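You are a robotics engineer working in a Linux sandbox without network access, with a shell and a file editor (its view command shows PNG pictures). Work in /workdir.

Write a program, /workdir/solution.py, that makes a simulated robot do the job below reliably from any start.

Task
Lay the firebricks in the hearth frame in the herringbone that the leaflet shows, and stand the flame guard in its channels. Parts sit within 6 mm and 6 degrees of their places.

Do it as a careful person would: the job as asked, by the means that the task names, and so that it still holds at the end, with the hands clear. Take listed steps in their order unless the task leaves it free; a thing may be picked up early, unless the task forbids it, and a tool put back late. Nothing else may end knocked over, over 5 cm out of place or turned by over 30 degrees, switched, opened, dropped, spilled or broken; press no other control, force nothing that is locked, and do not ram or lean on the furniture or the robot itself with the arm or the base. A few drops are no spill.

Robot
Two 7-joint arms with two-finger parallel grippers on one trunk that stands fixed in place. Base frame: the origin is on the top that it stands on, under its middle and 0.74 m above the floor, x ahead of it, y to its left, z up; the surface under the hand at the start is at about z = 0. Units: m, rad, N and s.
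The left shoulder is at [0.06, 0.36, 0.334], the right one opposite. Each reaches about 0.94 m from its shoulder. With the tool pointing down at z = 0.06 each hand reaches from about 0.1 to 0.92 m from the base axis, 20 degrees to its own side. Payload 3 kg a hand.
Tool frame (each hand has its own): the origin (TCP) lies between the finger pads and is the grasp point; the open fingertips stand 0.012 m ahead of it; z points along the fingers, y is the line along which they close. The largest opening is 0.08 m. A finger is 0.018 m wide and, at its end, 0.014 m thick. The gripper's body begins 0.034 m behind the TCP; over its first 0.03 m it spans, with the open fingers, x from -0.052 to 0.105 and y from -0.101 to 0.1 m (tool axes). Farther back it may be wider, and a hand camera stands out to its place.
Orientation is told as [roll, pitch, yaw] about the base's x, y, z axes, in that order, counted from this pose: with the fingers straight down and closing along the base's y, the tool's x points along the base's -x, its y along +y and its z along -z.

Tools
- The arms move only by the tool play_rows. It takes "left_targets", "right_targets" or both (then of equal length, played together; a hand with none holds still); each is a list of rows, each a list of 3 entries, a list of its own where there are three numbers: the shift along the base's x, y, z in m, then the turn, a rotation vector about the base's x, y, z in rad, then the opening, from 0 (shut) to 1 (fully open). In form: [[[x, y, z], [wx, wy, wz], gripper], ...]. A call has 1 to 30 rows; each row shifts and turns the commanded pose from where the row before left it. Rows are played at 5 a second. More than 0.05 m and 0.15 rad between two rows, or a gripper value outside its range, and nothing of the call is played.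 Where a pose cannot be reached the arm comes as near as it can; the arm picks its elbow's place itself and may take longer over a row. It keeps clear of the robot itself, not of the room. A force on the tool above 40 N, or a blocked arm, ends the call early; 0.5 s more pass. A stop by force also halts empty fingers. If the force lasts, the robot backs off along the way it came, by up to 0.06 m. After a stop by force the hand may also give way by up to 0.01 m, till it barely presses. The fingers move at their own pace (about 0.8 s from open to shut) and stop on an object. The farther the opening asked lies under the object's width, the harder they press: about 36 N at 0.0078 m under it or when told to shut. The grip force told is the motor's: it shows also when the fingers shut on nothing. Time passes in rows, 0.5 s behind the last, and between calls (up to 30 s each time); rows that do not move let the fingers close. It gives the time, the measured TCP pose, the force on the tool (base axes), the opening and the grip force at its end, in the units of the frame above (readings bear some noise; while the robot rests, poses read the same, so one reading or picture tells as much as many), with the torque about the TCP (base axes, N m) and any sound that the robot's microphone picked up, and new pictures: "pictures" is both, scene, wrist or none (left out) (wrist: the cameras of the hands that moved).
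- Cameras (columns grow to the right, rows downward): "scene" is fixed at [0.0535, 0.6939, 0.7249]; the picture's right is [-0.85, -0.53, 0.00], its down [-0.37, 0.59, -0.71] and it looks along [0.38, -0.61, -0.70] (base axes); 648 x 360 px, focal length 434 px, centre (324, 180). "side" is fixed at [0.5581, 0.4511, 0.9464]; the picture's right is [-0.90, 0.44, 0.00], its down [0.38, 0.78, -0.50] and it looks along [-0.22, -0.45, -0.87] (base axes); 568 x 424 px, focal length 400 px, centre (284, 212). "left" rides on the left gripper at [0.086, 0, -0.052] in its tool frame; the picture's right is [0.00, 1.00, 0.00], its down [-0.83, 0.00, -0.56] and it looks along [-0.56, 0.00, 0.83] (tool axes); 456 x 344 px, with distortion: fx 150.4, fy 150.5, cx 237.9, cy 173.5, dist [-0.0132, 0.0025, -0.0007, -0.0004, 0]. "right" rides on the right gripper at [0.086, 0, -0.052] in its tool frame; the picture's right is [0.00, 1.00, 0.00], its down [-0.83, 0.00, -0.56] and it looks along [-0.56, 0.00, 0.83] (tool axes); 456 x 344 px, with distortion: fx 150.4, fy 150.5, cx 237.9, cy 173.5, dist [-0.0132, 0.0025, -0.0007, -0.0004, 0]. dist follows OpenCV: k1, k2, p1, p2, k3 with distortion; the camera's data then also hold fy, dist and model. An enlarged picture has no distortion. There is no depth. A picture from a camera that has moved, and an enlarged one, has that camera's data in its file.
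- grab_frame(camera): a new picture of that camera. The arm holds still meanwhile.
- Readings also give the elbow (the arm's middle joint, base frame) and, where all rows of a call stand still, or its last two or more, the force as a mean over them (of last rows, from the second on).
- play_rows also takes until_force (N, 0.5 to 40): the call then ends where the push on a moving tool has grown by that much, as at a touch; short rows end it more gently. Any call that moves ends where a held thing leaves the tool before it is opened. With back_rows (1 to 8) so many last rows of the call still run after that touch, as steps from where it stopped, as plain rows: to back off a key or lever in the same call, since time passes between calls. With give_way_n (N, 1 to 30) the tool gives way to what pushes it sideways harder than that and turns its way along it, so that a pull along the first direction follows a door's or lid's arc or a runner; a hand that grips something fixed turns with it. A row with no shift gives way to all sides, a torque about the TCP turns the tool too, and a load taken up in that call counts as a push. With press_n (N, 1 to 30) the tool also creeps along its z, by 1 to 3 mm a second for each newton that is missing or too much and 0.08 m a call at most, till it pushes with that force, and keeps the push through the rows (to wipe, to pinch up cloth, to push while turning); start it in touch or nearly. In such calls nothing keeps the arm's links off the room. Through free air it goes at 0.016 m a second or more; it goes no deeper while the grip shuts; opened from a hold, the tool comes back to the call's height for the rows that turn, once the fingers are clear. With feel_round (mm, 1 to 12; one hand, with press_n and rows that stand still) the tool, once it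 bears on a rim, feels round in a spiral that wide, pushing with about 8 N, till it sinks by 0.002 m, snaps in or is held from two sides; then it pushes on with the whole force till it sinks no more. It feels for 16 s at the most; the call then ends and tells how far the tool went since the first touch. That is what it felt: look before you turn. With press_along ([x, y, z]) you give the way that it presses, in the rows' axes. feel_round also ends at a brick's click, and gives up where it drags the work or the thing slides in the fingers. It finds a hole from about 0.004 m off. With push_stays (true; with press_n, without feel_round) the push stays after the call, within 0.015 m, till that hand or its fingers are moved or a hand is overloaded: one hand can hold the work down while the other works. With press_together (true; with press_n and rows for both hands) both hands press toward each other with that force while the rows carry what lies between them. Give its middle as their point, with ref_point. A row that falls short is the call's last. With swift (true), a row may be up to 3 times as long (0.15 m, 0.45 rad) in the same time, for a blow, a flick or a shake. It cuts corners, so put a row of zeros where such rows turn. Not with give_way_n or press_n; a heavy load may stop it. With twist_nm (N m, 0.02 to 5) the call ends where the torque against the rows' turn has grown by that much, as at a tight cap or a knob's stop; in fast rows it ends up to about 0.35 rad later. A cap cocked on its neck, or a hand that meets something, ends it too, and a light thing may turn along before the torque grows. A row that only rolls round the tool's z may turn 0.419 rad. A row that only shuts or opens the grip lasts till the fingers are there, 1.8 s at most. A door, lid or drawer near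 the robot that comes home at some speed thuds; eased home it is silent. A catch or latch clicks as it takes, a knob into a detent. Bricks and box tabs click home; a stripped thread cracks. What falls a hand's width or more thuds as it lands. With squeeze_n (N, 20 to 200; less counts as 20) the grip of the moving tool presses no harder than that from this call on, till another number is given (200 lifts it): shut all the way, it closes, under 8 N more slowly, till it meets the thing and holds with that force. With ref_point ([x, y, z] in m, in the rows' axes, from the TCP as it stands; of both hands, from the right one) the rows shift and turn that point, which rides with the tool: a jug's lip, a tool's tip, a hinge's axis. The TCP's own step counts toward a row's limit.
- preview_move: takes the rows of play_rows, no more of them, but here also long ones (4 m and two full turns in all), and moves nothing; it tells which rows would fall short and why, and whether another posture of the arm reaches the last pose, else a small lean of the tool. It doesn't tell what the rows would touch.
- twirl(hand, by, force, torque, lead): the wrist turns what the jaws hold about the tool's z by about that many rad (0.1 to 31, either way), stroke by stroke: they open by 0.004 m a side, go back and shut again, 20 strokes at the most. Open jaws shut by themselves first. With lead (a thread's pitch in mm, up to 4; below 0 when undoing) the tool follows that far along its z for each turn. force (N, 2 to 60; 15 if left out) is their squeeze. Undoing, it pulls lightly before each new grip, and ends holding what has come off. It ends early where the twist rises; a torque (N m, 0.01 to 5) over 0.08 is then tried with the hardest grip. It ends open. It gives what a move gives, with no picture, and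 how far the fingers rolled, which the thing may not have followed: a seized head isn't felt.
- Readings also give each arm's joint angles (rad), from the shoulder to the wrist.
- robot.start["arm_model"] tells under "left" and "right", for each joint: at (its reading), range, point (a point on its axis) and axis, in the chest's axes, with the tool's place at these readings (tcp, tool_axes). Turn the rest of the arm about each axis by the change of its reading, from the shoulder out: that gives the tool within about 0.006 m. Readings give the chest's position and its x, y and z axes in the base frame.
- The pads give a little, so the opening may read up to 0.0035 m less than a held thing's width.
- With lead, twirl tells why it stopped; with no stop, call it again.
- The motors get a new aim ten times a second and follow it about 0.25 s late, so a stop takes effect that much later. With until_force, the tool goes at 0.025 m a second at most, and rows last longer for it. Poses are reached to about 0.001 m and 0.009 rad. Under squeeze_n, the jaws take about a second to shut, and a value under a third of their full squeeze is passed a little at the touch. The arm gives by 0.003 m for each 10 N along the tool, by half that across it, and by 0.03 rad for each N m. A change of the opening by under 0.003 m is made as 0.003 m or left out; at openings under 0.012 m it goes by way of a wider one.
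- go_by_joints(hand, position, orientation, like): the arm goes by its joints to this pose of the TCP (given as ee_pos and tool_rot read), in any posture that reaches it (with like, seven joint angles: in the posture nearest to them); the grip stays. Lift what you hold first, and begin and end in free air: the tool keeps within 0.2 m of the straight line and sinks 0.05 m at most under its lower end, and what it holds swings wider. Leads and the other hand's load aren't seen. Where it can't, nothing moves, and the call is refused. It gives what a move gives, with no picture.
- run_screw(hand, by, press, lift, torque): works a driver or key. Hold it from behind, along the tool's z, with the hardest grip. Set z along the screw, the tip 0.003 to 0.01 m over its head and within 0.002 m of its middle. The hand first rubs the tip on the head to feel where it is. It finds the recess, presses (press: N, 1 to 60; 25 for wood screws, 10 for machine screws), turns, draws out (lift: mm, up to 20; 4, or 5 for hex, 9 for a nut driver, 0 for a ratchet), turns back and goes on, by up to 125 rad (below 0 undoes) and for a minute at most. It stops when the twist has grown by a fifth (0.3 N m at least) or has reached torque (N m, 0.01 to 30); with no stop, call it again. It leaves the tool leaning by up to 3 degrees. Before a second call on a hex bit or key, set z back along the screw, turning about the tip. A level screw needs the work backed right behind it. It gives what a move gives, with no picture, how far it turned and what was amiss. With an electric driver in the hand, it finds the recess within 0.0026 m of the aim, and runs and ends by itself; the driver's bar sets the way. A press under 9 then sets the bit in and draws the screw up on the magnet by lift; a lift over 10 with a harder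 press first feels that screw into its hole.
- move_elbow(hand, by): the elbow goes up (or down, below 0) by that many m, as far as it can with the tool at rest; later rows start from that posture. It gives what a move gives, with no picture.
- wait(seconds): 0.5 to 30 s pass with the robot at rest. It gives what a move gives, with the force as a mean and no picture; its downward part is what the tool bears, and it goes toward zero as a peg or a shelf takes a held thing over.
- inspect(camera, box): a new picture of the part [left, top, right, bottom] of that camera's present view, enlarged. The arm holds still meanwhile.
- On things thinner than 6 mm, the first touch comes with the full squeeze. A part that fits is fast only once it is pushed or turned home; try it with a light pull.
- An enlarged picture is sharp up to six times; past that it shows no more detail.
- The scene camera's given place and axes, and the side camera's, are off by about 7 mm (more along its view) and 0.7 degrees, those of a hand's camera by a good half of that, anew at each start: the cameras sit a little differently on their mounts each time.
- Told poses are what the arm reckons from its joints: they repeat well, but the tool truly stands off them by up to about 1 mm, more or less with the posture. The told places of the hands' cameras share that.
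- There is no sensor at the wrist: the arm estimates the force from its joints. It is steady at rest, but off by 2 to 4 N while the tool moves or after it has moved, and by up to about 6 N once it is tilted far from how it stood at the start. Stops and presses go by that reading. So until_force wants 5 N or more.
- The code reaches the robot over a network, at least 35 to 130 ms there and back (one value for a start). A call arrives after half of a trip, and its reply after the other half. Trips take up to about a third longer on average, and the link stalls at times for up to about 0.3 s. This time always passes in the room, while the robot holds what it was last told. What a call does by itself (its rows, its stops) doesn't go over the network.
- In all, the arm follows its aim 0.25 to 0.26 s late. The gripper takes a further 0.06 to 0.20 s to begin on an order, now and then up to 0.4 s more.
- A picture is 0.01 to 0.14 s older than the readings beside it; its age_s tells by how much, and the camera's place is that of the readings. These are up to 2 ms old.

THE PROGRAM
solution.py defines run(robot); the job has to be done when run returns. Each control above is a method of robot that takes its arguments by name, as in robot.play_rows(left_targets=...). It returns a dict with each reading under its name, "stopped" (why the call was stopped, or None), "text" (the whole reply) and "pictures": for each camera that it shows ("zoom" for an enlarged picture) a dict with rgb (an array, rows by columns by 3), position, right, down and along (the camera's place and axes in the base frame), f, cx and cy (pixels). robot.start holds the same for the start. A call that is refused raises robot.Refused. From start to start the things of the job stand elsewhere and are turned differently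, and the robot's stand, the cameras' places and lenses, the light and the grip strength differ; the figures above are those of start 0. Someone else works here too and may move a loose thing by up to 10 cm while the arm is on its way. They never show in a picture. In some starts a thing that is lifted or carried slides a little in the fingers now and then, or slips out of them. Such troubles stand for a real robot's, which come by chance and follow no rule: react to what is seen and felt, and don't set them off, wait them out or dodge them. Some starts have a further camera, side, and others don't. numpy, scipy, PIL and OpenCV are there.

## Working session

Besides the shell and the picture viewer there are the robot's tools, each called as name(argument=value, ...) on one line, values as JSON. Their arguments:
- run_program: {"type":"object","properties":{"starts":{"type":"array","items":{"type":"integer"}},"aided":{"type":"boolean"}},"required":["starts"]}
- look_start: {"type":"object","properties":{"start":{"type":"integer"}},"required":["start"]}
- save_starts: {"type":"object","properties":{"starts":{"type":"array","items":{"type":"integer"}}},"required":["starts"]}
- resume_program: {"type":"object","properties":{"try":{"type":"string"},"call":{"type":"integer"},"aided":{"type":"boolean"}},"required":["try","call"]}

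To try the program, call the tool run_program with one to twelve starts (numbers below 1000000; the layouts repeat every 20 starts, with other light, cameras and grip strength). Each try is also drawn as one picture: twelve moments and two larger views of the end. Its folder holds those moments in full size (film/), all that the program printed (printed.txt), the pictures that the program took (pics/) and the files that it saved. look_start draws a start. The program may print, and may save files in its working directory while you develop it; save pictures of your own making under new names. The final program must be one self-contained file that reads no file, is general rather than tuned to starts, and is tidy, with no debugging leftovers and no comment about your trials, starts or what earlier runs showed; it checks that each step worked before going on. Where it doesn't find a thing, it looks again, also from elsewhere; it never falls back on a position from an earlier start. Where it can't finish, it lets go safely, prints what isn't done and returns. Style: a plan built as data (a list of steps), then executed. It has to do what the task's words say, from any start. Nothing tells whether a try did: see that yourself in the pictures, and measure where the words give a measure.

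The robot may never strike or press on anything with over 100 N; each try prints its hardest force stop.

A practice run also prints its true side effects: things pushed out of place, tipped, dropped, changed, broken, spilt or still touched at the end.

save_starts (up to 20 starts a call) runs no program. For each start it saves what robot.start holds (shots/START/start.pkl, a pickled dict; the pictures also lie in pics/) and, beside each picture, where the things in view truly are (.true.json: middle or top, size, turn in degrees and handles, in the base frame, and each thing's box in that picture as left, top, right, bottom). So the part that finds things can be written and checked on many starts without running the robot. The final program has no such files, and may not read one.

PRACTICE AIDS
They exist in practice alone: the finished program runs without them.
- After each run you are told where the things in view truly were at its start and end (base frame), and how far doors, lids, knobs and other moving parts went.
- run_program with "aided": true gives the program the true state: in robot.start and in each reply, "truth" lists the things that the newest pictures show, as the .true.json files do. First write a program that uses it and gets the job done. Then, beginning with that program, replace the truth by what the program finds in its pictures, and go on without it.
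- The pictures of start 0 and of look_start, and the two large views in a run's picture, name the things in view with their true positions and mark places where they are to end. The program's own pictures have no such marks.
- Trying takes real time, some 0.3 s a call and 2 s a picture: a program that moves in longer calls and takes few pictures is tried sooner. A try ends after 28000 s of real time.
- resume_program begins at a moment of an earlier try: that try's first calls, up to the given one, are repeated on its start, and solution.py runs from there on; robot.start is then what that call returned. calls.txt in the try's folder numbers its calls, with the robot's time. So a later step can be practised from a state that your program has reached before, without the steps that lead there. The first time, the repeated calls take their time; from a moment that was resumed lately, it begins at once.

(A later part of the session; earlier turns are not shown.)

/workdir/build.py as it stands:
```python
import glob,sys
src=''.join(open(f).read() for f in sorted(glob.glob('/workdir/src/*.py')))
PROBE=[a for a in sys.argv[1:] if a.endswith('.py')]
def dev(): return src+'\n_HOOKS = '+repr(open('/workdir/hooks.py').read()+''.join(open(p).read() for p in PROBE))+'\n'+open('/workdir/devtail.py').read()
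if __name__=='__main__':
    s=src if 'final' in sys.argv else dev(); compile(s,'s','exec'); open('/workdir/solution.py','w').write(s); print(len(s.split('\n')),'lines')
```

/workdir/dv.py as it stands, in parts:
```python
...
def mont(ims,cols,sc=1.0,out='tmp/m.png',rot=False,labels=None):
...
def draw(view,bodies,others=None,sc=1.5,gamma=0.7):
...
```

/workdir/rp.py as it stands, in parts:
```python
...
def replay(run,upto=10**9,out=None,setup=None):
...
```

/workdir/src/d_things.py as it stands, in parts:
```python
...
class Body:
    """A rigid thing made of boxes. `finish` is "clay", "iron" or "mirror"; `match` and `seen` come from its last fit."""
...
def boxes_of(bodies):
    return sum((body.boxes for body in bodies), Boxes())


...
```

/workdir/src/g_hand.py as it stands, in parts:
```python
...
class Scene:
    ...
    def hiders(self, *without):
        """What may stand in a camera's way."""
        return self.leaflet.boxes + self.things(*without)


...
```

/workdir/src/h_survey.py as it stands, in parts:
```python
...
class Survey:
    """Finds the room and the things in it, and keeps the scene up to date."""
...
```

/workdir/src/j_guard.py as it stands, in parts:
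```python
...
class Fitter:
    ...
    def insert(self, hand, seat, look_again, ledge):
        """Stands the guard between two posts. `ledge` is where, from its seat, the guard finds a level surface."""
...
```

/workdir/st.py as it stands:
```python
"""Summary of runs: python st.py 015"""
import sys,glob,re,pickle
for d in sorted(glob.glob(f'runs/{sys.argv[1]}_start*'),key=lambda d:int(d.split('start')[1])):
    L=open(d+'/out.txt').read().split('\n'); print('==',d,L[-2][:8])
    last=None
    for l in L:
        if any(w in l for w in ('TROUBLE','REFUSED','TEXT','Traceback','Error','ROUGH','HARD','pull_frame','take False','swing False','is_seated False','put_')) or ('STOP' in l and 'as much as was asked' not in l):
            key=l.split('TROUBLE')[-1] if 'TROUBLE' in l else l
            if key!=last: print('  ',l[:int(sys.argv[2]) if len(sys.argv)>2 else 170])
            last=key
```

run_program(starts=[22,23,37,24,25,26,27,28,30,31,32,33], aided=true)

```text
start 22: the program ran to its end; ended at 868 s after 696 calls; force stops 0; side effects: none; picture: runs/018_start22/film.png
truly, at the start (base frame, m): hearth frame middle [0.34, -0.092, 0.015], turned 6.0 degrees; long firebrick middle [0.328, -0.476, 0.019], turned -83.0 degrees; square firebrick middle [0.441, -0.468, 0.019], turned 164.0 degrees; long firebrick middle [0.313, -0.345, 0.019], turned -83.0 degrees; square firebrick middle [0.385, -0.343, 0.019], turned -24.0 degrees; long firebrick middle [0.22, -0.418, 0.019], turned 170.0 degrees; long firebrick middle [0.224, -0.294, 0.019], turned 171.0 degrees; long firebrick middle [0.27, 0.128, 0.019], turned -129.0 degrees; long firebrick middle [0.345, 0.281, 0.019], turned -90.0 degrees; long firebrick middle [0.441, 0.24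, 0.019], turned 10.0 degrees; square firebrick middle [0.49, 0.123, 0.019], turned 166.0 degrees; square firebrick middle [0.276, 0.314, 0.019], turned -16.0 degrees; long firebrick middle [0.246, 0.236, 0.019], turned 0.0 degrees; flame guard middle [0.484, -0.391, 0.038], turned -83.0 degrees; firebrick hearth leaflet middle [0.652, -0.097, 0.133], turned -90.0 degrees; parts board middle [0.375, 0.215, 0.004], turned -90.0 degrees
truly, at the end (base frame, m): hearth frame middle [0.34, -0.092, 0.015], turned 6.0 degrees; long firebrick middle [0.363, -0.074, 0.015], turned 6.0 degrees; square firebrick middle [0.447, -0.166, 0.015], turned -174.0 degrees; long firebrick middle [0.287, -0.055, 0.015], turned 95.0 degrees; square firebrick middle [0.334, -0.026, 0.015], turned 5.0 degrees; long firebrick middle [0.409, -0.019, 0.015], turned -174.0 degrees; long firebrick middle [0.241, -0.111, 0.015], turned -84.0 degrees; long firebrick middle [0.395, -0.146, 0.015], turned -84.0 degrees; long firebrick middle [0.441, -0.091, 0.015], turned 96.0 degrees; long firebrick middle [0.274, -0.183, 0.015], turned 6.0 degrees; square firebrick middle [0.349, -0.176, 0.015], turned 96.0 degrees; square firebrick middle [0.233, -0.037, 0.015], turned -84.0 degrees; long firebrick middle [0.318, -0.129, 0.015], turned 6.0 degrees; flame guard middle [0.329, 0.014, 0.034], turned -174.0 degrees
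lay brick 6: the right hand has lost what it held
lay brick 11: the right hand has lost what it held
lay brick 12: the hand has no room at the place
lay brick 12: the left hand has lost what it held
The hearth is finished.

start 23: the program ran to its end; ended at 809 s after 667 calls; force stops 0; side effects: none; picture: runs/018_start23/film.png
truly, at the start (base frame, m): hearth frame middle [0.355, -0.08, 0.015], turned 176.0 degrees; long firebrick middle [0.36, -0.503, 0.017], turned -5.0 degrees; square firebrick middle [0.43, -0.415, 0.019], turned -90.0 degrees; long firebrick middle [0.345, -0.299, 0.019], turned -90.0 degrees; square firebrick middle [0.427, -0.293, 0.019], turned -168.0 degrees; long firebrick middle [0.249, -0.411, 0.019], turned 160.0 degrees; long firebrick middle [0.216, -0.273, 0.019], turned 154.0 degrees; long firebrick middle [0.502, 0.354, 0.019], turned -121.0 degrees; long firebrick middle [0.365, 0.324, 0.019], turned -47.0 degrees; long firebrick middle [0.209, 0.212, 0.019], turned -146.0 degrees; square firebrick middle [0.42, 0.205, 0.019], turned 168.0 degrees; square firebrick middle [0.502, 0.241, 0.019], turned 27.0 degrees; long firebrick middle [0.248, 0.335, 0.019], turned -71.0 degrees; flame guard middle [0.51, -0.365, 0.038], turned -90.0 degrees; firebrick hearth leaflet middle [0.646, -0.041, 0.133], turned -91.0 degrees; parts board middle [0.375, -0.365, 0.017], turned -90.0 degrees
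truly, at the end (base frame, m): hearth frame middle [0.355, -0.08, 0.015], turned 176.0 degrees; long firebrick middle [0.275, -0.14, 0.015], turned 175.0 degrees; square firebrick middle [0.45, -0.152, 0.015], turned -94.0 degrees; long firebrick middle [0.309, -0.017, 0.015], turned -94.0 degrees; square firebrick middle [0.262, 0.012, 0.015], turned 176.0 degrees; long firebrick middle [0.328, -0.093, 0.015], turned 176.0 degrees; long firebrick middle [0.402, -0.124, 0.015], turned -94.0 degrees; long firebrick middle [0.437, -0.001, 0.015], turned 176.0 degrees; long firebrick middle [0.255, -0.063, 0.015], turned -94.0 degrees; long firebrick middle [0.382, -0.048, 0.015], turned -4.0 degrees; square firebrick middle [0.35, -0.144, 0.015], turned 176.0 degrees; square firebrick middle [0.36, 0.004, 0.015], turned -4.0 degrees; long firebrick middle [0.455, -0.078, 0.015], turned -94.0 degrees; flame guard middle [0.348, -0.186, 0.034], turned -4.0 degrees; parts board middle [0.373, -0.365, 0.017], turned -90.0 degrees
lay brick 5: the right hand has lost what it held
lay brick 12: the brick is not where it was
lay brick 12: the hand has no room at the place
lay brick 12: the left hand has lost what it held
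The hearth is finished.

start 37: the program ran to its end; ended at 652 s after 530 calls; force stops 0; side effects: none; picture: runs/018_start37/film.png
truly, at the start (base frame, m): hearth frame middle [0.382, -0.048, 0.015], turned 86.0 degrees; long firebrick middle [0.319, -0.5, 0.017], turned -23.0 degrees; square firebrick middle [0.41, -0.382, 0.019], turned 51.0 degrees; long firebrick middle [0.284, -0.354, 0.019], turned -90.0 degrees; square firebrick middle [0.461, -0.283, 0.019], turned 178.0 degrees; long firebrick middle [0.21, -0.473, 0.019], turned 96.0 degrees; long firebrick middle [0.229, -0.235, 0.019], turned 179.0 degrees; long firebrick middle [0.31, 0.204, 0.019], turned -96.0 degrees; long firebrick middle [0.527, 0.405, 0.011], turned 175.0 degrees; long firebrick middle [0.32, 0.321, 0.019], turned -72.0 degrees; square firebrick middle [0.214, 0.398, 0.019], turned -74.0 degrees; square firebrick middle [0.397, 0.198, 0.019], turned 167.0 degrees; long firebrick middle [0.468, 0.263, 0.019], turned -95.0 degrees; flame guard middle [0.502, -0.351, 0.038], turned -89.0 degrees; firebrick hearth leaflet middle [0.641, -0.05, 0.133], turned -90.0 degrees; parts board middle [0.346, 0.267, 0.004], turned -96.0 degrees
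truly, at the end (base frame, m): hearth frame middle [0.382, -0.048, 0.015], turned 86.0 degrees; long firebrick middle [0.369, -0.022, 0.015], turned -94.0 degrees; square firebrick middle [0.315, -0.044, 0.015], turned 86.0 degrees; long firebrick middle [0.415, -0.076, 0.015], turned -94.0 degrees; square firebrick middle [0.466, -0.056, 0.015], turned 176.0 degrees; long firebrick middle [0.321, 0.032, 0.015], turned 86.0 degrees; long firebrick middle [0.397, 0.051, 0.015], turned 176.0 degrees; long firebrick middle [0.386, -0.15, 0.015], turned 176.0 degrees; long firebrick middle [0.462, -0.129, 0.015], turned 87.0 degrees; long firebrick middle [0.337, -0.096, 0.015], turned 176.0 degrees; square firebrick middle [0.311, -0.144, 0.015], turned -3.0 degrees; square firebrick middle [0.473, 0.045, 0.015], turned 87.0 degrees; long firebrick middle [0.445, -0.003, 0.015], turned 176.0 degrees; flame guard middle [0.276, -0.042, 0.034], turned -94.0 degrees; parts board middle [0.366, -0.353, 0.017], turned -89.0 degrees
The hearth is finished.

start 24: the program ran to its end; ended at 1325 s after 962 calls; force stops 0; side effects: none; picture: runs/018_start24/film.png
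truly, at the start (base frame, m): hearth frame middle [0.378, -0.042, 0.015], turned -87.0 degrees; long firebrick middle [0.35, -0.502, 0.019], turned -79.0 degrees; square firebrick middle [0.439, -0.46, 0.019], turned -22.0 degrees; long firebrick middle [0.332, -0.309, 0.019], turned -93.0 degrees; square firebrick middle [0.406, -0.313, 0.019], turned 39.0 degrees; long firebrick middle [0.219, -0.474, 0.019], turned 152.0 degrees; long firebrick middle [0.208, -0.284, 0.019], turned -94.0 degrees; long firebrick middle [0.528, 0.232, 0.019], turned -76.0 degrees; long firebrick middle [0.35, 0.348, 0.019], turned 7.0 degrees; long firebrick middle [0.24, 0.161, 0.019], turned -156.0 degrees; square firebrick middle [0.44, 0.202, 0.019], turned -31.0 degrees; square firebrick middle [0.474, 0.336, 0.019], turned -150.0 degrees; long firebrick middle [0.208, 0.286, 0.018], turned 92.0 degrees; flame guard middle [0.493, -0.384, 0.038], turned -93.0 degrees; parts board middle [0.359, -0.376, 0.017], turned -93.0 degrees; firebrick hearth leaflet middle [0.645, -0.066, 0.133], turned -91.0 degrees
truly, at the end (base frame, m): hearth frame middle [0.378, -0.042, 0.015], turned -87.0 degrees; long firebrick middle [0.361, 0.057, 0.015], turned 3.0 degrees; square firebrick middle [0.439, 0.062, 0.015], turned 3.0 degrees; long firebrick middle [0.321, -0.094, 0.015], turned 3.0 degrees; square firebrick middle [0.293, -0.044, 0.015], turned 3.0 degrees; long firebrick middle [0.415, 0.01, 0.015], turned -177.0 degrees; long firebrick middle [0.393, -0.065, 0.015], turned 93.0 degrees; long firebrick middle [0.289, 0.029, 0.015], turned -87.0 degrees; long firebrick middle [0.341, -0.018, 0.015], turned 93.0 degrees; long firebrick middle [0.374, -0.142, 0.015],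 turned -177.0 degrees; square firebrick middle [0.443, -0.039, 0.015], turned 3.0 degrees; square firebrick middle [0.299, -0.146, 0.015], turned -178.0 degrees; long firebrick middle [0.448, -0.114, 0.015], turned -87.0 degrees; flame guard middle [0.491, -0.383, 0.052], turned -94.0 degrees; parts board middle [0.359, -0.37, 0.017], turned -93.0 degrees
lay brick 6: the brick is not where it was
stand the guard: the guard is not in the fingers as it should be
stand the guard: the guard is not in the fingers as it should be
stand the guard: the guard is not in the fingers as it should be
stand the guard: the guard is not where it was
stand the guard: the guard is not where it was
stand the guard: the guard is not where it was
Not done: stand the guard, check the hearth

start 25: the program ran to its end; ended at 738 s after 597 calls; force stops 0; side effects: none; picture: runs/018_start25/film.png
truly, at the start (base frame, m): hearth frame middle [0.339, -0.052, 0.015], turned 7.0 degrees; long firebrick middle [0.345, -0.431, 0.019], turned -90.0 degrees; square firebrick middle [0.43, -0.415, 0.019], turned -90.0 degrees; long firebrick middle [0.348, -0.317, 0.019], turned 96.0 degrees; square firebrick middle [0.43, -0.315, 0.019], turned -90.0 degrees; long firebrick middle [0.207, -0.448, 0.018], turned 129.0 degrees; long firebrick middle [0.26, -0.299, 0.019], turned -90.0 degrees; long firebrick middle [0.524, 0.301, 0.019], turned -178.0 degrees; long firebrick middle [0.426, 0.224, 0.019], turned 101.0 degrees; long firebrick middle [0.222, 0.192, 0.019], turned 169.0 degrees; square firebrick middle [0.54, 0.225, 0.018], turned 19.0 degrees; square firebrick middle [0.502, 0.385, 0.019], turned -152.0 degrees; long firebrick middle [0.336,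 0.339, 0.019], turned -66.0 degrees; flame guard middle [0.51, -0.365, 0.038], turned -90.0 degrees; firebrick hearth leaflet middle [0.641, -0.05, 0.133], turned -90.0 degrees; parts board middle [0.375, -0.365, 0.017], turned -90.0 degrees
truly, at the end (base frame, m): hearth frame middle [0.339, -0.052, 0.015], turned 7.0 degrees; long firebrick middle [0.363, -0.031, 0.015], turned -173.0 degrees; square firebrick middle [0.331, 0.015, 0.015], turned -83.0 degrees; long firebrick middle [0.441, -0.048, 0.015], turned -83.0 degrees; square firebrick middle [0.449, -0.124, 0.015], turned -83.0 degrees; long firebrick middle [0.405, 0.024, 0.015], turned -173.0 degrees; long firebrick middle [0.285, -0.016, 0.015], turned -83.0 degrees; long firebrick middle [0.275, -0.146, 0.015], turned -173.0 degrees; long firebrick middle [0.396, -0.103, 0.015], turned 96.0 degrees; long firebrick middle [0.317, -0.089, 0.015], turned -173.0 degrees; square firebrick middle [0.231, 0.002, 0.015], turned -172.0 degrees; square firebrick middle [0.349, -0.136, 0.015], turned -173.0 degrees; long firebrick middle [0.24, -0.075, 0.015], turned -83.0 degrees; flame guard middle [0.326, 0.053, 0.034], turned 7.0 degrees; parts board middle [0.375, -0.365, 0.017], turned -90.0 degrees
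lay brick 12: the hand has no room at the place
The hearth is finished.

start 26: the program ran to its end; ended at 825 s after 656 calls; force stops 0; side effects: none; picture: runs/018_start26/film.png
truly, at the start (base frame, m): hearth frame middle [0.338, -0.093, 0.015], turned 170.0 degrees; long firebrick middle [0.325, -0.493, 0.019], turned 49.0 degrees; square firebrick middle [0.418, -0.526, 0.019], turned -71.0 degrees; long firebrick middle [0.337, -0.375, 0.019], turned -96.0 degrees; square firebrick middle [0.445, -0.4, 0.019], turned -171.0 degrees; long firebrick middle [0.239, -0.498, 0.019], turned -96.0 degrees; long firebrick middle [0.237, -0.328, 0.019], turned -71.0 degrees; long firebrick middle [0.334, 0.184, 0.019], turned -92.0 degrees; long firebrick middle [0.423, 0.326, 0.019], turned 154.0 degrees; long firebrick middle [0.214, 0.218, 0.019], turned 174.0 degrees; square firebrick middle [0.427, 0.23, 0.019], turned 96.0 degrees; square firebrick middle [0.515, 0.209, 0.019], turned 46.0 degrees; long firebrick middle [0.272, 0.325, 0.019], turned -92.0 degrees; flame guard middle [0.494, -0.458, 0.038], turned -96.0 degrees; parts board middle [0.36, -0.444, 0.017], turned -96.0 degrees; firebrick hearth leaflet middle [0.641, -0.1, 0.133], turned -90.0 degrees
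truly, at the end (base frame, m): hearth frame middle [0.338, -0.093, 0.015], turned 170.0 degrees; long firebrick middle [0.38, -0.143, 0.015], turned -100.0 degrees; square firebrick middle [0.326, -0.158, 0.015], turned -10.0 degrees; long firebrick middle [0.241, -0.065, 0.015], turned -100.0 degrees; square firebrick middle [0.424, -0.176, 0.015], turned -101.0 degrees; long firebrick middle [0.311, -0.104, 0.015], turned -10.0 degrees; long firebrick middle [0.252, -0.144, 0.015], turned 170.0 degrees; long firebrick middle [0.3, -0.025, 0.015], turned -101.0 degrees; long firebrick middle [0.427, -0.024, 0.015], turned 170.0 degrees; long firebrick middle [0.369, -0.064, 0.015], turned 170.0 degrees; square firebrick middle [0.254, 0.008, 0.015], turned -10.0 degrees; square firebrick middle [0.354, -0.01, 0.015], turned 80.0 degrees; long firebrick middle [0.438, -0.102, 0.015], turned -100.0 degrees; flame guard middle [0.319, -0.198, 0.034], turned -10.0 degrees
lay brick 9: the right hand has lost what it held
lay brick 10: the right hand has lost what it held
The hearth is finished.

start 27: the program ran to its end; ended at 888 s after 749 calls; force stops 0; side effects: none; picture: runs/018_start27/film.png
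truly, at the start (base frame, m): hearth frame middle [0.342, -0.042, 0.015], turned 8.0 degrees; long firebrick middle [0.343, -0.442, 0.019], turned -89.0 degrees; square firebrick middle [0.431, -0.473, 0.019], turned 90.0 degrees; long firebrick middle [0.342, -0.311, 0.019], turned -89.0 degrees; square firebrick middle [0.427, -0.326, 0.019], turned -89.0 degrees; long firebrick middle [0.215, -0.471, 0.019], turned -163.0 degrees; long firebrick middle [0.237, -0.277, 0.019], turned -129.0 degrees; long firebrick middle [0.345, 0.199, 0.019], turned -90.0 degrees; long firebrick middle [0.492, 0.391, 0.019], turned -140.0 degrees; long firebrick middle [0.217, 0.217, 0.019], turned -154.0 degrees; square firebrick middle [0.523, 0.208, 0.019], turned 91.0 degrees; square firebrick middle [0.546, 0.29, 0.017], turned 79.0 degrees; long firebrick middle [0.249, 0.325, 0.019], turned -86.0 degrees; flame guard middle [0.507, -0.375, 0.038], turned -89.0 degrees; firebrick hearth leaflet middle [0.641, -0.05, 0.133], turned -90.0 degrees; parts board middle [0.372, -0.376, 0.017], turned -89.0 degrees
truly, at the end (base frame, m): hearth frame middle [0.342, -0.042, 0.015], turned 8.0 degrees; long firebrick middle [0.286, -0.008, 0.015], turned 98.0 degrees; square firebrick middle [0.234, 0.01, 0.015], turned -171.0 degrees; long firebrick middle [0.4, -0.091, 0.015], turned -80.0 degrees; square firebrick middle [0.455, -0.11, 0.015], turned -81.0 degrees; long firebrick middle [0.406, 0.035, 0.015], turned 9.0 degrees; long firebrick middle [0.443, -0.035, 0.015], turned -81.0 degrees; long firebrick middle [0.321, -0.079, 0.015], turned 8.0 degrees; long firebrick middle [0.279, -0.136, 0.015], turned -172.0 degrees; long firebrick middle [0.244, -0.065,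 0.015], turned -82.0 degrees; square firebrick middle [0.355, -0.126, 0.015], turned 8.0 degrees; square firebrick middle [0.332, 0.024, 0.015], turned 98.0 degrees; long firebrick middle [0.365, -0.021, 0.015], turned -172.0 degrees; flame guard middle [0.327, 0.063, 0.034], turned 8.0 degrees; parts board middle [0.372, -0.376, 0.017], turned -90.0 degrees
lay brick 5: the brick does not lie flat at its place
lay brick 5: the brick does not go into its place
lay brick 9: the brick is not where it was
lay brick 10: the right hand has lost what it held
The hearth is finished.

start 28: the program ran to its end; ended at 944 s after 753 calls; force stops 0; side effects: none; picture: runs/018_start28/film.png
truly, at the start (base frame, m): hearth frame middle [0.35, -0.06, 0.015], turned 98.0 degrees; long firebrick middle [0.354, -0.464, 0.019], turned -26.0 degrees; square firebrick middle [0.449, -0.438, 0.019], turned -73.0 degrees; long firebrick middle [0.325, -0.297, 0.019], turned -87.0 degrees; square firebrick middle [0.411, -0.308, 0.019], turned -87.0 degrees; long firebrick middle [0.215, -0.439, 0.019], turned 139.0 degrees; long firebrick middle [0.24, -0.302, 0.019], turned -87.0 degrees; long firebrick middle [0.226, 0.356, 0.019], turned 62.0 degrees; long firebrick middle [0.544, 0.244, 0.016], turned 123.0 degrees; long firebrick middle [0.241, 0.199, 0.019], turned 34.0 degrees; square firebrick middle [0.349, 0.191, 0.019], turned -148.0 degrees; square firebrick middle [0.48, 0.377, 0.019], turned -61.0 degrees; long firebrick middle [0.331, 0.354, 0.019], turned -92.0 degrees; flame guard middle [0.494, -0.354, 0.038], turned -87.0 degrees; parts board middle [0.349, 0.272, 0.004], turned -94.0 degrees; firebrick hearth leaflet middle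 [0.641, -0.05, 0.133], turned -90.0 degrees
truly, at the end (base frame, m): hearth frame middle [0.35, -0.06, 0.015], turned 98.0 degrees; long firebrick middle [0.375, -0.158, 0.015], turned 8.0 degrees; square firebrick middle [0.3, -0.168, 0.015], turned 97.0 degrees; long firebrick middle [0.403, -0.002, 0.015], turned 7.0 degrees; square firebrick middle [0.422, 0.051, 0.015], turned -83.0 degrees; long firebrick middle [0.331, -0.036, 0.015], turned 97.0 degrees; long firebrick middle [0.315, -0.114, 0.015], turned 8.0 degrees; long firebrick middle [0.276, 0.006, 0.015], turned 97.0 degrees; long firebrick middle [0.445, -0.123, 0.015], turned 98.0 degrees; long firebrick middle [0.348, 0.041, 0.015], turned 8.0 degrees; square firebrick middle [0.286, -0.068, 0.015], turned -172.0 degrees; square firebrick middle [0.434, -0.05, 0.015], turned -83.0 degrees; long firebrick middle [0.389, -0.079, 0.015], turned -83.0 degrees; flame guard middle [0.494, -0.354, 0.038], turned -87.0 degrees; parts board middle [0.359, -0.361, 0.017], turned -87.0 degrees
lay brick 8: the left hand has lost what it held
lay brick 12: the brick does not lie flat at its place
lay brick 12: no brick of that kind can be found and taken
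lay brick 12: no brick of that kind can be found and taken
lay brick 12: no brick of that kind can be found and taken
lay brick 12: no brick of that kind can be found and taken
lay brick 12: no brick of that kind can be found and taken
Not done: lay brick 12, stand the guard, check the hearth

start 30: the program ran to its end; ended at 838 s after 626 calls; force stops 0; side effects: none; picture: runs/018_start30/film.png
truly, at the start (base frame, m): hearth frame middle [0.327, -0.034, 0.015], turned -176.0 degrees; long firebrick middle [0.342, -0.417, 0.019], turned 94.0 degrees; square firebrick middle [0.434, -0.484, 0.019], turned 44.0 degrees; long firebrick middle [0.345, -0.299, 0.019], turned -90.0 degrees; square firebrick middle [0.221, -0.371, 0.019], turned -37.0 degrees; long firebrick middle [0.229, -0.501, 0.018], turned -120.0 degrees; long firebrick middle [0.205, -0.227, 0.017], turned 134.0 degrees; long firebrick middle [0.345, 0.199, 0.019], turned -90.0 degrees; long firebrick middle [0.303, 0.329, 0.019], turned 41.0 degrees; long firebrick middle [0.211, 0.206, 0.019], turned 44.0 degrees; square firebrick middle [0.546, 0.219, 0.017], turned -138.0 degrees; square firebrick middle [0.432, 0.25, 0.019], turned 83.0 degrees; long firebrick middle [0.507, 0.364, 0.019], turned 88.0 degrees; flame guard middle [0.51, -0.365, 0.038], turned -90.0 degrees; firebrick hearth leaflet middle [0.641, -0.05, 0.133], turned -90.0 degrees; parts board middle [0.375, -0.365, 0.017], turned -90.0 degrees
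truly, at the end (base frame, m): hearth frame middle [0.327, -0.034, 0.015], turned -176.0 degrees; long firebrick middle [0.427, -0.016, 0.015], turned -86.0 degrees; square firebrick middle [0.222, 0.043, 0.015], turned -176.0 degrees; long firebrick middle [0.274, 0.022, 0.015], turned -86.0 degrees; square firebrick middle [0.431, -0.093, 0.015], turned -176.0 degrees; long firebrick middle [0.301, -0.051, 0.015], turned 4.0 degrees; long firebrick middle [0.256, -0.105, 0.015], turned 4.0 degrees; long firebrick middle [0.226, -0.031, 0.015], turned -86.0 degrees; long firebrick middle [0.35, 0.003, 0.015], turned 4.0 degrees; long firebrick middle [0.379, -0.072, 0.015], turned 95.0 degrees; square firebrick middle [0.331, -0.099, 0.015], turned -176.0 degrees; square firebrick middle [0.322, 0.05, 0.015], turned 94.0 degrees; long firebrick middle [0.396, 0.056, 0.015], turned 4.0 degrees; flame guard middle [0.335, -0.139, 0.034], turned 4.0 degrees; parts board middle [0.374, -0.365, 0.017], turned -90.0 degrees
lay brick 7: the brick is not where it was
lay brick 9: the right arm finds no way
The hearth is finished.

start 31: the program ran to its end; ended at 879 s after 691 calls; force stops 0; side effects: none; picture: runs/018_start31/film.png
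truly, at the start (base frame, m): hearth frame middle [0.343, -0.041, 0.015], turned -85.0 degrees; long firebrick middle [0.284, -0.486, 0.019], turned 40.0 degrees; square firebrick middle [0.361, -0.381, 0.019], turned -15.0 degrees; long firebrick middle [0.328, -0.273, 0.019], turned -54.0 degrees; square firebrick middle [0.46, -0.39, 0.019], turned -133.0 degrees; long firebrick middle [0.226, -0.394, 0.019], turned 1.0 degrees; long firebrick middle [0.216, -0.257, 0.019], turned -78.0 degrees; long firebrick middle [0.36, 0.191, 0.019], turned -3.0 degrees; long firebrick middle [0.387, 0.369, 0.019], turned 71.0 degrees; long firebrick middle [0.234, 0.215, 0.019], turned -52.0 degrees; square firebrick middle [0.48, 0.297, 0.019], turned -152.0 degrees; square firebrick middle [0.489, 0.382, 0.019], turned 42.0 degrees; long firebrick middle [0.257, 0.331, 0.019], turned -92.0 degrees; flame guard middle [0.51, -0.365, 0.038], turned -90.0 degrees; firebrick hearth leaflet middle [0.641, -0.05, 0.133], turned -90.0 degrees; parts board middle [0.375, -0.365, 0.017], turned -90.0 degrees
truly, at the end (base frame, m): hearth frame middle [0.343, -0.041, 0.015], turned -85.0 degrees; long firebrick middle [0.361, -0.065, 0.015], turned 95.0 degrees; square firebrick middle [0.409, -0.036, 0.015], turned 5.0 degrees; long firebrick middle [0.253, 0.027, 0.015], turned 95.0 degrees; square firebrick middle [0.4, 0.064, 0.015], turned -85.0 degrees; long firebrick middle [0.326, 0.059, 0.015], turned 5.0 degrees; long firebrick middle [0.38, 0.012, 0.015], turned -175.0 degrees; long firebrick middle [0.287, -0.096, 0.015], turned 4.0 degrees; long firebrick middle [0.341, -0.142, 0.015], turned -176.0 degrees; long firebrick middle [0.307, -0.019, 0.015], turned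 -86.0 degrees; square firebrick middle [0.258, -0.048, 0.015], turned 95.0 degrees; square firebrick middle [0.266, -0.148, 0.015], turned -86.0 degrees; long firebrick middle [0.414, -0.111, 0.015], turned 95.0 degrees; flame guard middle [0.448, -0.032, 0.034], turned 95.0 degrees; parts board middle [0.375, -0.365, 0.017], turned -90.0 degrees
lay brick 1: the left hand has lost what it held
lay brick 7: the hand has no room at the place
lay brick 7: the left hand has lost what it held
lay brick 11: no brick of that kind can be found and taken
lay brick 11: no brick of that kind can be found and taken
The hearth is finished.

start 32: the program ran to its end; ended at 723 s after 604 calls; force stops 0; side effects: none; picture: runs/018_start32/film.png
truly, at the start (base frame, m): hearth frame middle [0.351, -0.074, 0.015], turned -90.0 degrees; long firebrick middle [0.344, -0.482, 0.019], turned -90.0 degrees; square firebrick middle [0.408, -0.447, 0.019], turned 173.0 degrees; long firebrick middle [0.343, -0.35, 0.019], turned -90.0 degrees; square firebrick middle [0.405, -0.368, 0.019], turned -86.0 degrees; long firebrick middle [0.234, -0.552, 0.018], turned 68.0 degrees; long firebrick middle [0.239, -0.301, 0.019], turned 64.0 degrees; long firebrick middle [0.403, 0.208, 0.019], turned 160.0 degrees; long firebrick middle [0.324, 0.311, 0.019], turned -87.0 degrees; long firebrick middle [0.219, 0.216, 0.019], turned 74.0 degrees; square firebrick middle [0.235, 0.321, 0.019], turned -61.0 degrees; square firebrick middle [0.542, 0.192, 0.016], turned 148.0 degrees; long firebrick middle [0.464, 0.352, 0.019], turned -172.0 degrees; flame guard middle [0.509, -0.415, 0.038], turned -90.0 degrees; firebrick hearth leaflet middle [0.641,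 -0.1, 0.133], turned -90.0 degrees; parts board middle [0.374, -0.416, 0.017], turned -90.0 degrees
truly, at the end (base frame, m): hearth frame middle [0.351, -0.074, 0.015], turned -90.0 degrees; long firebrick middle [0.391, -0.024, 0.015], turned 0.0 degrees; square firebrick middle [0.417, -0.074, 0.015], turned 91.0 degrees; long firebrick middle [0.34, -0.174, 0.015], turned 0.0 degrees; square firebrick middle [0.266, -0.175, 0.015], turned -90.0 degrees; long firebrick middle [0.418, -0.15, 0.015], turned 90.0 degrees; long firebrick middle [0.366, -0.1, 0.015], turned 91.0 degrees; long firebrick middle [0.291, -0.125, 0.015], turned 0.0 degrees; long firebrick middle [0.316, -0.05, 0.015], turned -90.0 degrees; long firebrick middle [0.34, 0.026, 0.015], turned -180.0 degrees; square firebrick middle [0.415, 0.026, 0.015], turned -180.0 degrees; square firebrick middle [0.266, -0.075, 0.015], turned 90.0 degrees; long firebrick middle [0.266, 0.0, 0.015], turned 90.0 degrees; flame guard middle [0.457, -0.075, 0.034], turned 90.0 degrees
lay brick 11: the hand has no room at the place
lay brick 11: the brick is not where it was
The hearth is finished.

start 33: the program ran to its end; ended at 892 s after 706 calls; force stops 0; side effects: none; picture: runs/018_start33/film.png
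truly, at the start (base frame, m): hearth frame middle [0.328, -0.034, 0.015], turned 178.0 degrees; long firebrick middle [0.341, -0.441, 0.019], turned -86.0 degrees; square firebrick middle [0.424, -0.419, 0.019], turned -86.0 degrees; long firebrick middle [0.331, -0.309, 0.019], turned -86.0 degrees; square firebrick middle [0.433, -0.327, 0.019], turned -38.0 degrees; long firebrick middle [0.276, -0.48, 0.019], turned 94.0 degrees; long firebrick middle [0.232, -0.282, 0.019], turned 158.0 degrees; long firebrick middle [0.538, 0.273, 0.019], turned 159.0 degrees; long firebrick middle [0.393, 0.247, 0.019], turned -9.0 degrees; long firebrick middle [0.21, 0.233, 0.018], turned -133.0 degrees; square firebrick middle [0.491, 0.171, 0.019], turned 77.0 degrees; square firebrick middle [0.379, 0.386, 0.019], turned 115.0 degrees; long firebrick middle [0.213, 0.356, 0.019], turned -157.0 degrees; flame guard middle [0.501, -0.364, 0.038], turned -86.0 degrees; firebrick hearth leaflet middle [0.641, -0.05, 0.133], turned -90.0 degrees; parts board middle [0.375, 0.265, 0.004], turned -90.0 degrees
truly, at the end (base frame, m): hearth frame middle [0.328, -0.034, 0.015], turned 178.0 degrees; long firebrick middle [0.429, -0.028, 0.015], turned -92.0 degrees; square firebrick middle [0.325, -0.101, 0.015], turned -93.0 degrees; long firebrick middle [0.28, 0.028, 0.015], turned 87.0 degrees; square firebrick middle [0.425, -0.104, 0.015], turned -92.0 degrees; long firebrick middle [0.376, -0.079, 0.015], turned -92.0 degrees; long firebrick middle [0.354, -0.003, 0.015], turned 177.0 degrees; long firebrick middle [0.228, -0.019, 0.015], turned 88.0 degrees; long firebrick middle [0.408, 0.047, 0.015], turned -2.0 degrees; long firebrick middle [0.25, -0.098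, 0.015], turned -3.0 degrees; square firebrick middle [0.332, 0.047, 0.015], turned -3.0 degrees; square firebrick middle [0.231, 0.055, 0.015], turned -3.0 degrees; long firebrick middle [0.302, -0.05, 0.015], turned 178.0 degrees; flame guard middle [0.324, -0.14, 0.034], turned -2.0 degrees; parts board middle [0.366, -0.373, 0.017], turned -86.0 degrees
lay brick 2: the brick does not lie flat at its place
lay brick 7: the brick is not where it was
lay brick 12: the hand has no room at the place
lay brick 12: the hand has no room at the place
The hearth is finished.
```

```bash
cd /workdir && python st.py 018 150 | grep -v "left the tool" | grep -v "has lost" | grep -v "swing False" | cut -c1-140
```

```text
== runs/018_start22 [696] sw
   [404] choose ROUGH right cost 1.88 room 3.3 brick (218.9,-417.4,18.0 y-10.0 t0.4) tool (32.3,0.0,8.2 y180.0 t31.5) aside 0.0 17s
   [418] put_aside (372.1,-413.6,67.0 y-179.5 t31.6) 8s
   [532] bring TROUBLE the hand has no room at the place
   [539] put_aside (371.7,-412.9,73.8 y89.7 t1.4) 13s
== runs/018_start23 [667] sw
   [443] take TROUBLE the brick is not where it was
   [489] bring TROUBLE the hand has no room at the place
   [495] put_aside (370.4,274.3,73.6 y-0.2 t1.0) 10s
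== runs/018_start24 [962] sw
   [210] take TROUBLE the brick is not where it was
   [400] choose ROUGH right cost 1.99 room 5.5 brick (208.1,287.1,18.1 y91.2 t15.7) tool (-16.5,-0.7,9.5 y-168.5 t17.2) aside 0.0 5s
   [424] put_aside (341.5,-395.8,74.0 y-78.7 t17.2) 12s
   [541] square TROUBLE the guard is not in the fingers as it should be
   [563] put_back (493.0,-383.3,37.4 y86.4 t0.1) m0.99/343 err[-0.  -3.3 -0.6] 0.4/0.1 34s
   [618] square TROUBLE the guard is not in the fingers as it should be
   [638] let_in TROUBLE the guard sticks
   [694] put_back (491.9,-380.4,37.3 y86.3 t0.5) m0.98/342 err[-0.1  2.6 -0.7] 0.3/0.5 113s
   [749] square TROUBLE the guard is not in the fingers as it should be
   [769] let_in TROUBLE the guard sticks
   [824] put_back TROUBLE the guard does not go between the posts
   [862] measure_guard TROUBLE the guard is not where it was
== runs/018_start25 [597] sw
   [175] let_in TROUBLE the left hand was stopped in row 7 (left hand): the force on the tool changed by as much as was asked; the commanded
   [373] choose ROUGH right cost 1.49 room 3.5 brick (205.4,-447.9,18.2 y-50.5 t8.0) tool (19.3,0.0,8.2 y180.0 t31.5) aside 0.0 14s
   [398] put_aside (370.4,-385.2,64.0 y89.7 t31.5) 17s
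   [471] bring TROUBLE the hand has no room at the place
   [477] put_aside (380.6,264.0,73.5 y-0.5 t1.0) 8s
== runs/018_start26 [656] sw
   [342] choose ROUGH right cost 1.49 room 4.9 brick (240.7,-502.3,19.6 y-98.8 t0.8) tool (-6.7,0.0,8.2 y180.0 t31.5) aside 0.0 33s
   [357] put_aside (340.3,-418.1,68.4 y90.2 t31.4) 7s
   [488] choose ROUGH left cost 2.74 room 7.6 brick (237.0,-328.7,20.2 y109.4 t1.0) tool (-16.3,-1.2,9.5 y-159.9 t17.2) aside 0.0 10s
   [510] put_aside (370.1,189.3,69.1 y-70.1 t17.5) 9s
== runs/018_start27 [749] sw
   [172] let_in TROUBLE the left hand was stopped in row 6 (left hand): the force on the tool changed by as much as was asked; the commanded
   [220] is_seated False off(0.4,-0.5,3.7 y179.4 t4.5) 2(442.9,-35.0,18.7 y-81.9 t4.4) m0.90/312 err[ 0.9 -0.  -0.3] 0.1/-5.6 0s
   [220] bring TROUBLE the brick does not lie flat at its place
   [274] let_in TROUBLE the right hand was stopped in row 6 (right hand): the force on the tool changed by as much as was asked; the command
   [281] let_in TROUBLE the right hand was stopped in row 5 (right hand): the force on the tool changed by as much as was asked; the command
   [288] let_in TROUBLE the right hand was stopped in row 6 (right hand): the force on the tool changed by as much as was asked; the command
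   [302] let_in TROUBLE the right hand was stopped in row 5 (right hand): the force on the tool changed by as much as was asked; the command
   [303] bring TROUBLE the brick does not go into its place
   [309] put_aside (370.6,-304.8,73.5 y-90.5 t0.5) 8s
   [447] take TROUBLE the brick is not where it was
   [581] choose ROUGH right cost 1.49 room 3.3 brick (213.7,-471.0,18.0 y17.0 t2.7) tool (19.3,0.0,8.2 y180.0 t31.5) aside 0.0 13s
   [605] put_aside (370.0,-346.1,66.2 y-89.7 t31.7) 10s
== runs/018_start28 [753] sw
   [349] choose ROUGH right cost 1.88 room 4.6 brick (215.8,-438.2,19.3 y-40.5 t0.7) tool (32.3,0.0,8.2 y180.0 t31.5) aside 0.0 21s
   [367] put_aside (372.9,-364.0,67.2 y179.6 t31.4) 8s
   [453] choose ROUGH right cost 2.35 room 6.2 brick (225.3,355.6,18.8 y-117.6 t0.5) tool (-3.3,1.2,9.5 y159.9 t17.2) aside 0.0 8s
   [482] put_aside (341.2,-360.1,68.3 y69.8 t17.1) 16s
   [571] is_seated False off(-1.6,-4.6,0.0 y89.9 t0.0) 1(303.2,-168.2,13.9 y-172.3 t0.1) m0.49/184 err[ 3.2 -0.2 -1.1] 0.7/0.1 0s
   [571] bring TROUBLE the brick does not lie flat at its place
   [602] lay TROUBLE no brick of that kind can be found and taken
== runs/018_start30 [626] sw
   [245] take TROUBLE the brick is not where it was
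   [286] take False opening 0.0609 q[ 0.7  0.7  0.6  2.1 -0.9  0.6  1.2] 9s
   [360] bring TROUBLE the right arm finds no way
   [371] put_aside (370.9,-388.1,72.7 y90.3 t22.9) 13s
   [461] choose ROUGH left cost 2.74 room 6.4 brick (203.2,-227.1,19.1 y134.4 t7.9) tool (-16.3,-1.2,9.5 y-159.9 t17.2) aside 0.0 8s
   [475] put_aside (370.0,249.1,67.4 y-70.4 t17.1) 9s
== runs/018_start31 [691] sw
   [298] bring TROUBLE the hand has no room at the place
   [508] lay TROUBLE no brick of that kind can be found and taken
   [543] take False opening 0.0609 q[ 0.6  0.8  0.5  1.7 -0.5  0.8 -1.8] 7s
   [543] lay TROUBLE no brick of that kind can be found and taken
== runs/018_start32 [604] sw
   [406] REFUSED go_by_joints it found no way there; nothing moved
   [407] REFUSED go_by_joints it found no way there; nothing moved
   [408] REFUSED go_by_joints it found no way there; nothing moved
   [414] bring TROUBLE the hand has no room at the place
   [425] put_aside (368.9,-418.5,72.3 y-89.5 t23.6) 11s
   [467] take TROUBLE the brick is not where it was
== runs/018_start33 [706] sw
   [118] is_seated False off(1.2,0.5,0.8 y91.2 t4.8) 1(332.1,50.8,17.5 y-90.9 t4.7) m0.85/216 err[0.1 4.8 2.5] 1.1/4.7 0s
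   [118] bring TROUBLE the brick does not lie flat at its place
   [271] take TROUBLE the brick is not where it was
   [432] choose ROUGH right cost 2.74 room 6.1 brick (209.4,233.1,18.7 y47.8 t8.0) tool (16.3,-1.2,9.5 y159.9 t17.2) aside 0.0 13s
   [446] put_aside (340.4,-349.5,68.4 y-110.3 t17.3) 9s
   [514] bring TROUBLE the hand has no room at the place
   [525] put_aside (370.6,267.6,72.8 y89.3 t22.9) 13s
   [575] bring TROUBLE the hand has no room at the place
   [587] put_aside (370.1,-367.0,74.2 y-0.5 t0.4) 15s
== runs/018_start37 [530] sw
   [361] choose HARD right cost 0.32 room 13.8 brick (209.1,-473.8,18.9 y-83.7 t0.6) tool (15.0,0.0,15.0 y180.0 t0.0) aside 0 16s
   [397] choose ROUGH right cost 1.60 room 6.5 brick (213.8,395.8,19.2 y-163.4 t0.3) tool (-3.5,0.7,9.5 y168.5 t17.2) aside 0.0 18s
   [416] put_aside (371.0,-361.8,68.7 y78.8 t17.1) 13s
```

```bash
cd /workdir && for s in 22 23 25 31 32 33; do grep -B14 "bring TROUBLE the hand has no room" runs/018_start$s/out.txt | grep -E "choose|check_hold|aim|====|follow" | tail -6 | cut -c1-165; echo; done; sed -n '/measure_guard/,/put_back/p' runs/018_start24/out.txt | head -22 | cut -c1-200
```

```text
[513] lay ==== the square brick at column 1, row 4
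[513] choose right cost 0.02 room 14.5 brick (275.0,312.4,19.9 y164.5 t0.6) tool (0.0,0.0,15.0 y180.0 t0.0) aside 0 4s
[528] check_hold tool-in-brick (-0.8,0.5,15.5 y180.0 t0.9) 1(275.2,316.6,54.1 y163.7 t0.1) m1.00/304 err[-0.8  1.6  0.1] -0.3/0.1 0s
[532] check_hold tool-in-brick (-0.1,0.9,15.2 y-180.0 t1.4) 1(232.8,-34.3,42.3 y-174.4 t0.2) m1.00/304 err[-0.2  0.7 -0.7] -0.4/0.2 0s
[532] follow_hearth (340.1,-99.7,-0.3 y5.6 t0.1) m1.00/64 err[-0.8  1.3 -0.3] -0.4/0.1 1s
[532] aim [-0.3 -0.2] free [-1.1  0.9 -0. ] 0s

[474] lay ==== the square brick at column 1, row 4
[474] choose left cost 0.08 room 11.7 brick (406.2,-324.6,18.9 y-174.0 t2.3) tool (0.0,0.0,15.0 y180.0 t0.0) aside 0 0s
[485] check_hold tool-in-brick (-0.1,-0.4,15.0 y-180.0 t0.8) 1(407.3,-325.5,54.1 y-173.5 t0.2) m0.98/304 err[ 0.3 -0.5  0.1] -0.5/0.2 0s
[489] check_hold tool-in-brick (0.4,-0.5,14.8 y-180.0 t0.8) 1(448.5,-154.9,43.6 y175.5 t0.2) m0.98/304 err[ 0.5 -0.9  0.6] -0.5/0.2 0s
[489] follow_hearth (356.6,-71.2,-0.2 y175.6 t0.2) m0.94/170 err[ 0.9 -0.2 -0.2] -0.4/0.2 1s
[489] aim [-0.3  0.6] free [ 0.9 -1.1  0. ] 0s

[456] lay ==== the square brick at column 1, row 4
[456] choose left cost 0.70 room 4.2 brick (540.5,226.9,18.8 y-72.7 t13.1) tool (-12.0,0.0,15.0 y180.0 t0.0) aside 0 2s
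[467] check_hold tool-in-brick (-12.8,-0.3,14.2 y179.6 t1.4) 1(540.4,224.0,53.1 y-72.0 t14.8) m0.99/293 err[ 0.4 -1.   0.1] -1.0/-0.2 0s
[471] check_hold tool-in-brick (-11.8,-0.2,14.3 y179.6 t1.2) 1(233.1,0.5,42.7 y-172.2 t0.1) m0.99/293 err[ 0.1 -0.5 -0.3] 0.8/0.1 0s
[471] follow_hearth (341.0,-59.5,-0.3 y7.6 t0.1) m1.00/63 err[ 0.9  1.4 -0.3] 0.6/0.1 1s
[471] aim [-0.3 -0.7] free [-1.1  0.9  0. ] 0s

[283] lay ==== the long brick at column 1, row 2
[283] choose right cost 1.31 room 11.3 brick (258.1,331.0,18.2 y-92.0 t0.2) tool (32.4,0.0,14.8 y180.0 t11.5) aside 0.003 28s
[294] check_hold tool-in-brick (32.9,-0.6,13.7 y179.2 t11.7) 2(260.9,330.1,53.4 y-90.9 t1.3) m1.00/239 err[0.9 0.1 0.4] 0.1/0.3 0s
[298] check_hold tool-in-brick (34.4,-1.7,8.7 y178.4 t16.6) 2(326.4,57.2,44.2 y-174.7 t4.7) m1.00/239 err[ 0.4 -0.8  2.2] 0.3/4.7 0s
[298] follow_hearth (335.0,-42.7,0.1 y-85.6 t0.1) m1.00/26 err[ 1.  -1.   0.1] -0.6/0.1 1s
[298] aim [-0.5 -0.1] free [0.9 1.1 0. ] 0s

[401] check_hold tool-in-brick (-5.2,-0.6,13.5 y-179.9 t23.3) 2(234.1,-552.0,54.0 y-111.0 t8.3) m0.98/357 err[ 0.1 -0.  -0. ] -0.0/0.3 0s
[414] check_hold tool-in-brick (-4.8,0.7,13.0 y-179.7 t23.4) 2(419.0,-149.6,43.6 y90.7 t0.6) m0.98/357 err[ 0.  -0.6  0.6] 0.7/-0.4 0s
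[414] follow_hearth (341.0,-75.1,0.2 y-89.4 t0.1) m0.32/128 err[-1.  -1.   0.3] 0.6/0.1 1s
[414] aim [0.2 0.1] free [ 1. -1.  0.] 0s

[559] lay ==== the square brick at column 1, row 4
[559] choose right cost 0.21 room 10.0 brick (371.3,263.5,19.7 y-179.1 t6.0) tool (0.0,0.0,15.0 y180.0 t0.0) aside 0 3s
[571] check_hold tool-in-brick (0.3,-0.4,14.9 y180.0 t0.4) 1(371.5,262.5,54.5 y178.9 t0.2) m1.00/284 err[-0.5 -0.5  0.5] -0.1/0.2 0s
[575] check_hold tool-in-brick (-0.3,-0.4,14.6 y179.9 t0.3) 1(423.8,-107.3,43.1 y177.4 t0.1) m1.00/284 err[-0.2 -0.3  0.1] -0.6/0.1 0s
[575] follow_hearth (328.1,-25.2,0.8 y177.3 t0.1) m0.98/180 err[-0.3 -0.2  0.8] -0.7/0.1 0s
[575] aim [-0.5 -0.3] free [ 1. -1. -0.] 0s

[521] measure_guard (492.7,-383.3,37.2 y86.4 t0.3) m0.99/343 err[-0.3  0.7 -0.8] -0.6/0.3 holders 0.81 4s
[532] take right 0.003 (493.7,-383.4,87.4 y86.4 t0.2) m0.99/343 err[ 0.7  1.6 -1.6] 0.4/0.2 q[-0.1  0.1  0.   2.6 -0.   0.4 -1.5] 16s
[536] follow_hearth (368.8,-41.1,0.2 y-87.1 t0.2) m1.00/103 err[-0.3  1.4  0.3] -0.1/0.2 1s
[541] touch False short [ 0.8 -0.5  4.2] F[1.0, 1.1, 6.3] (444.3,-37.8,54.7 y92.9 t0.2) m0.99/343 err[ 0.3  1.2 -1.3] -0.1/0.2 4s
[541] square TROUBLE the guard is not in the fingers as it should be
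[549] STOP play_rows stopped in row 14 (right hand): the force on the tool changed by as much as was asked; the commanded pose now lies on the row's line, as far along as the tool got
[549] touch True short [0.4 0.5 5.4] F[3.5, -0.5, -2.5] (468.4,-381.4,36.8 y86.5 t0.3) m0.99/343 err[ 0.4  1.6 -1.2] 0.5/0.3 3s
[550] square (-0.0,0.0,18.4 y-180.0 t0.0) (468.2,-382.1,88.4 y86.4 t0.5) m0.99/343 err[ 0.2  0.9 -0.6] 0.4/-0.5 11s
[556] touch False short [-0.2  0.  -0.7] F[2.1, -0.8, -2.8] (493.1,-376.7,60.2 y86.5 t2.8) m0.99/343 err[ 0.1  1.3 -0.8] 0.5/-0.2 4s
[561] touch False short [-0.2  0.2  0.7] F[1.7, 0.0, 1.5] (493.1,-379.0,37.2 y86.2 t0.2) m0.99/343 err[ 0.1  1.  -0.8] 0.2/0.2 2s
[561] let_in (4.3,0.2,-0.3 y-0.2 t0.1) (493.1,-379.0,37.2 y86.2 t0.2) m0.99/343 err[ 0.1  1.  -0.8] 0.2/0.2 17s
[563] put_back (493.0,-383.3,37.4 y86.4 t0.1) m0.99/343 err[-0.  -3.3 -0.6] 0.4/0.1 34s
[598] measure_guard (492.6,-379.8,37.2 y86.1 t0.2) m0.98/342 err[-0.4  0.2 -0.8] 0.1/0.2 holders 0.94 7s
[609] take right 0.003 (491.8,-379.2,87.7 y-94.0 t0.2) m0.98/342 err[-0.2  0.8 -1.3] -0.0/0.2 q[-0.   0.1 -0.   2.6  0.   0.4  1.6] 18s
[613] follow_hearth (368.6,-41.3,0.3 y-87.1 t0.1) m0.99/101 err[-0.4  1.1  0.3] -0.1/0.1 1s
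[618] touch False short [-0.2  0.7  4.2] F[-0.5, 1.4, 9.8] (443.2,-36.9,54.6 y92.6 t0.2) m0.98/342 err[ 0.2 -1.9 -1.4] -0.4/0.2 3s
[618] square TROUBLE the guard is not in the fingers as it should be
[626] STOP play_rows stopped in row 14 (right hand): the force on the tool changed by as much as was asked; the commanded pose now lies on the row's line, as far along as the tool got
[626] touch True short [-0.1 -0.1  5.7] F[1.4, 1.0, -2.2] (466.8,-378.9,36.8 y86.3 t0.5) m0.98/342 err[-0.2 -1.9 -1.2] 0.3/0.5 3s
[627] square (-0.0,0.0,18.7 y-180.0 t0.0) (466.8,-379.0,86.9 y86.3 t0.5) m0.98/342 err[-0.2 -1.  -1.1] 0.3/0.5 9s
[633] touch False short [-0.8  0.2  0.4] F[2.2, -1.7, -0.7] (491.2,-373.7,61.2 y86.3 t3.1) m0.98/342 err[ 0.2 -1.7 -0.8] 0.3/0.1 5s
[638] STOP play_rows stopped in row 5 (right hand): the force on the tool changed by as much as was asked; the commanded pose now lies on the row's line, as far along as the tool got
```

```bash
cd /workdir && sed -n '/^\[54[0-9]\] lay/,/^\[602\] lay T/p' runs/018_start28/out.txt | cut -c1-170 | grep -v "is_seated True" | tail -16; cat > tmp/t48.py <<'EOF'
import sys; sys.path.insert(0,'.')
from rp import *
run,upto=sys.argv[1],int(sys.argv[2]); box=[]
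def setup(m):
    f=m.Survey.is_seated
    def g(s,v,p,b):
        r=f(s,v,p,b); box.append((v,m.Body(b.shape,b.pose,'clay'),s.scene.hiders(b),s.scene.frame,list(s.scene.laid.values()))); return r
    m.Survey.is_seated=g
m,J=replay(run,upto,setup=setup)
v,b,h,fr,laid=box[-1]
mont([draw(x,[b,fr],m.boxes_of(l for l in laid),sc=1.4) for x in v[:2]],2)
EOF
python tmp/t48.py runs/018_start28 571
```

```text
lay brick 8: the left hand has lost what it held
lay brick 12: the brick does not lie flat at its place
```

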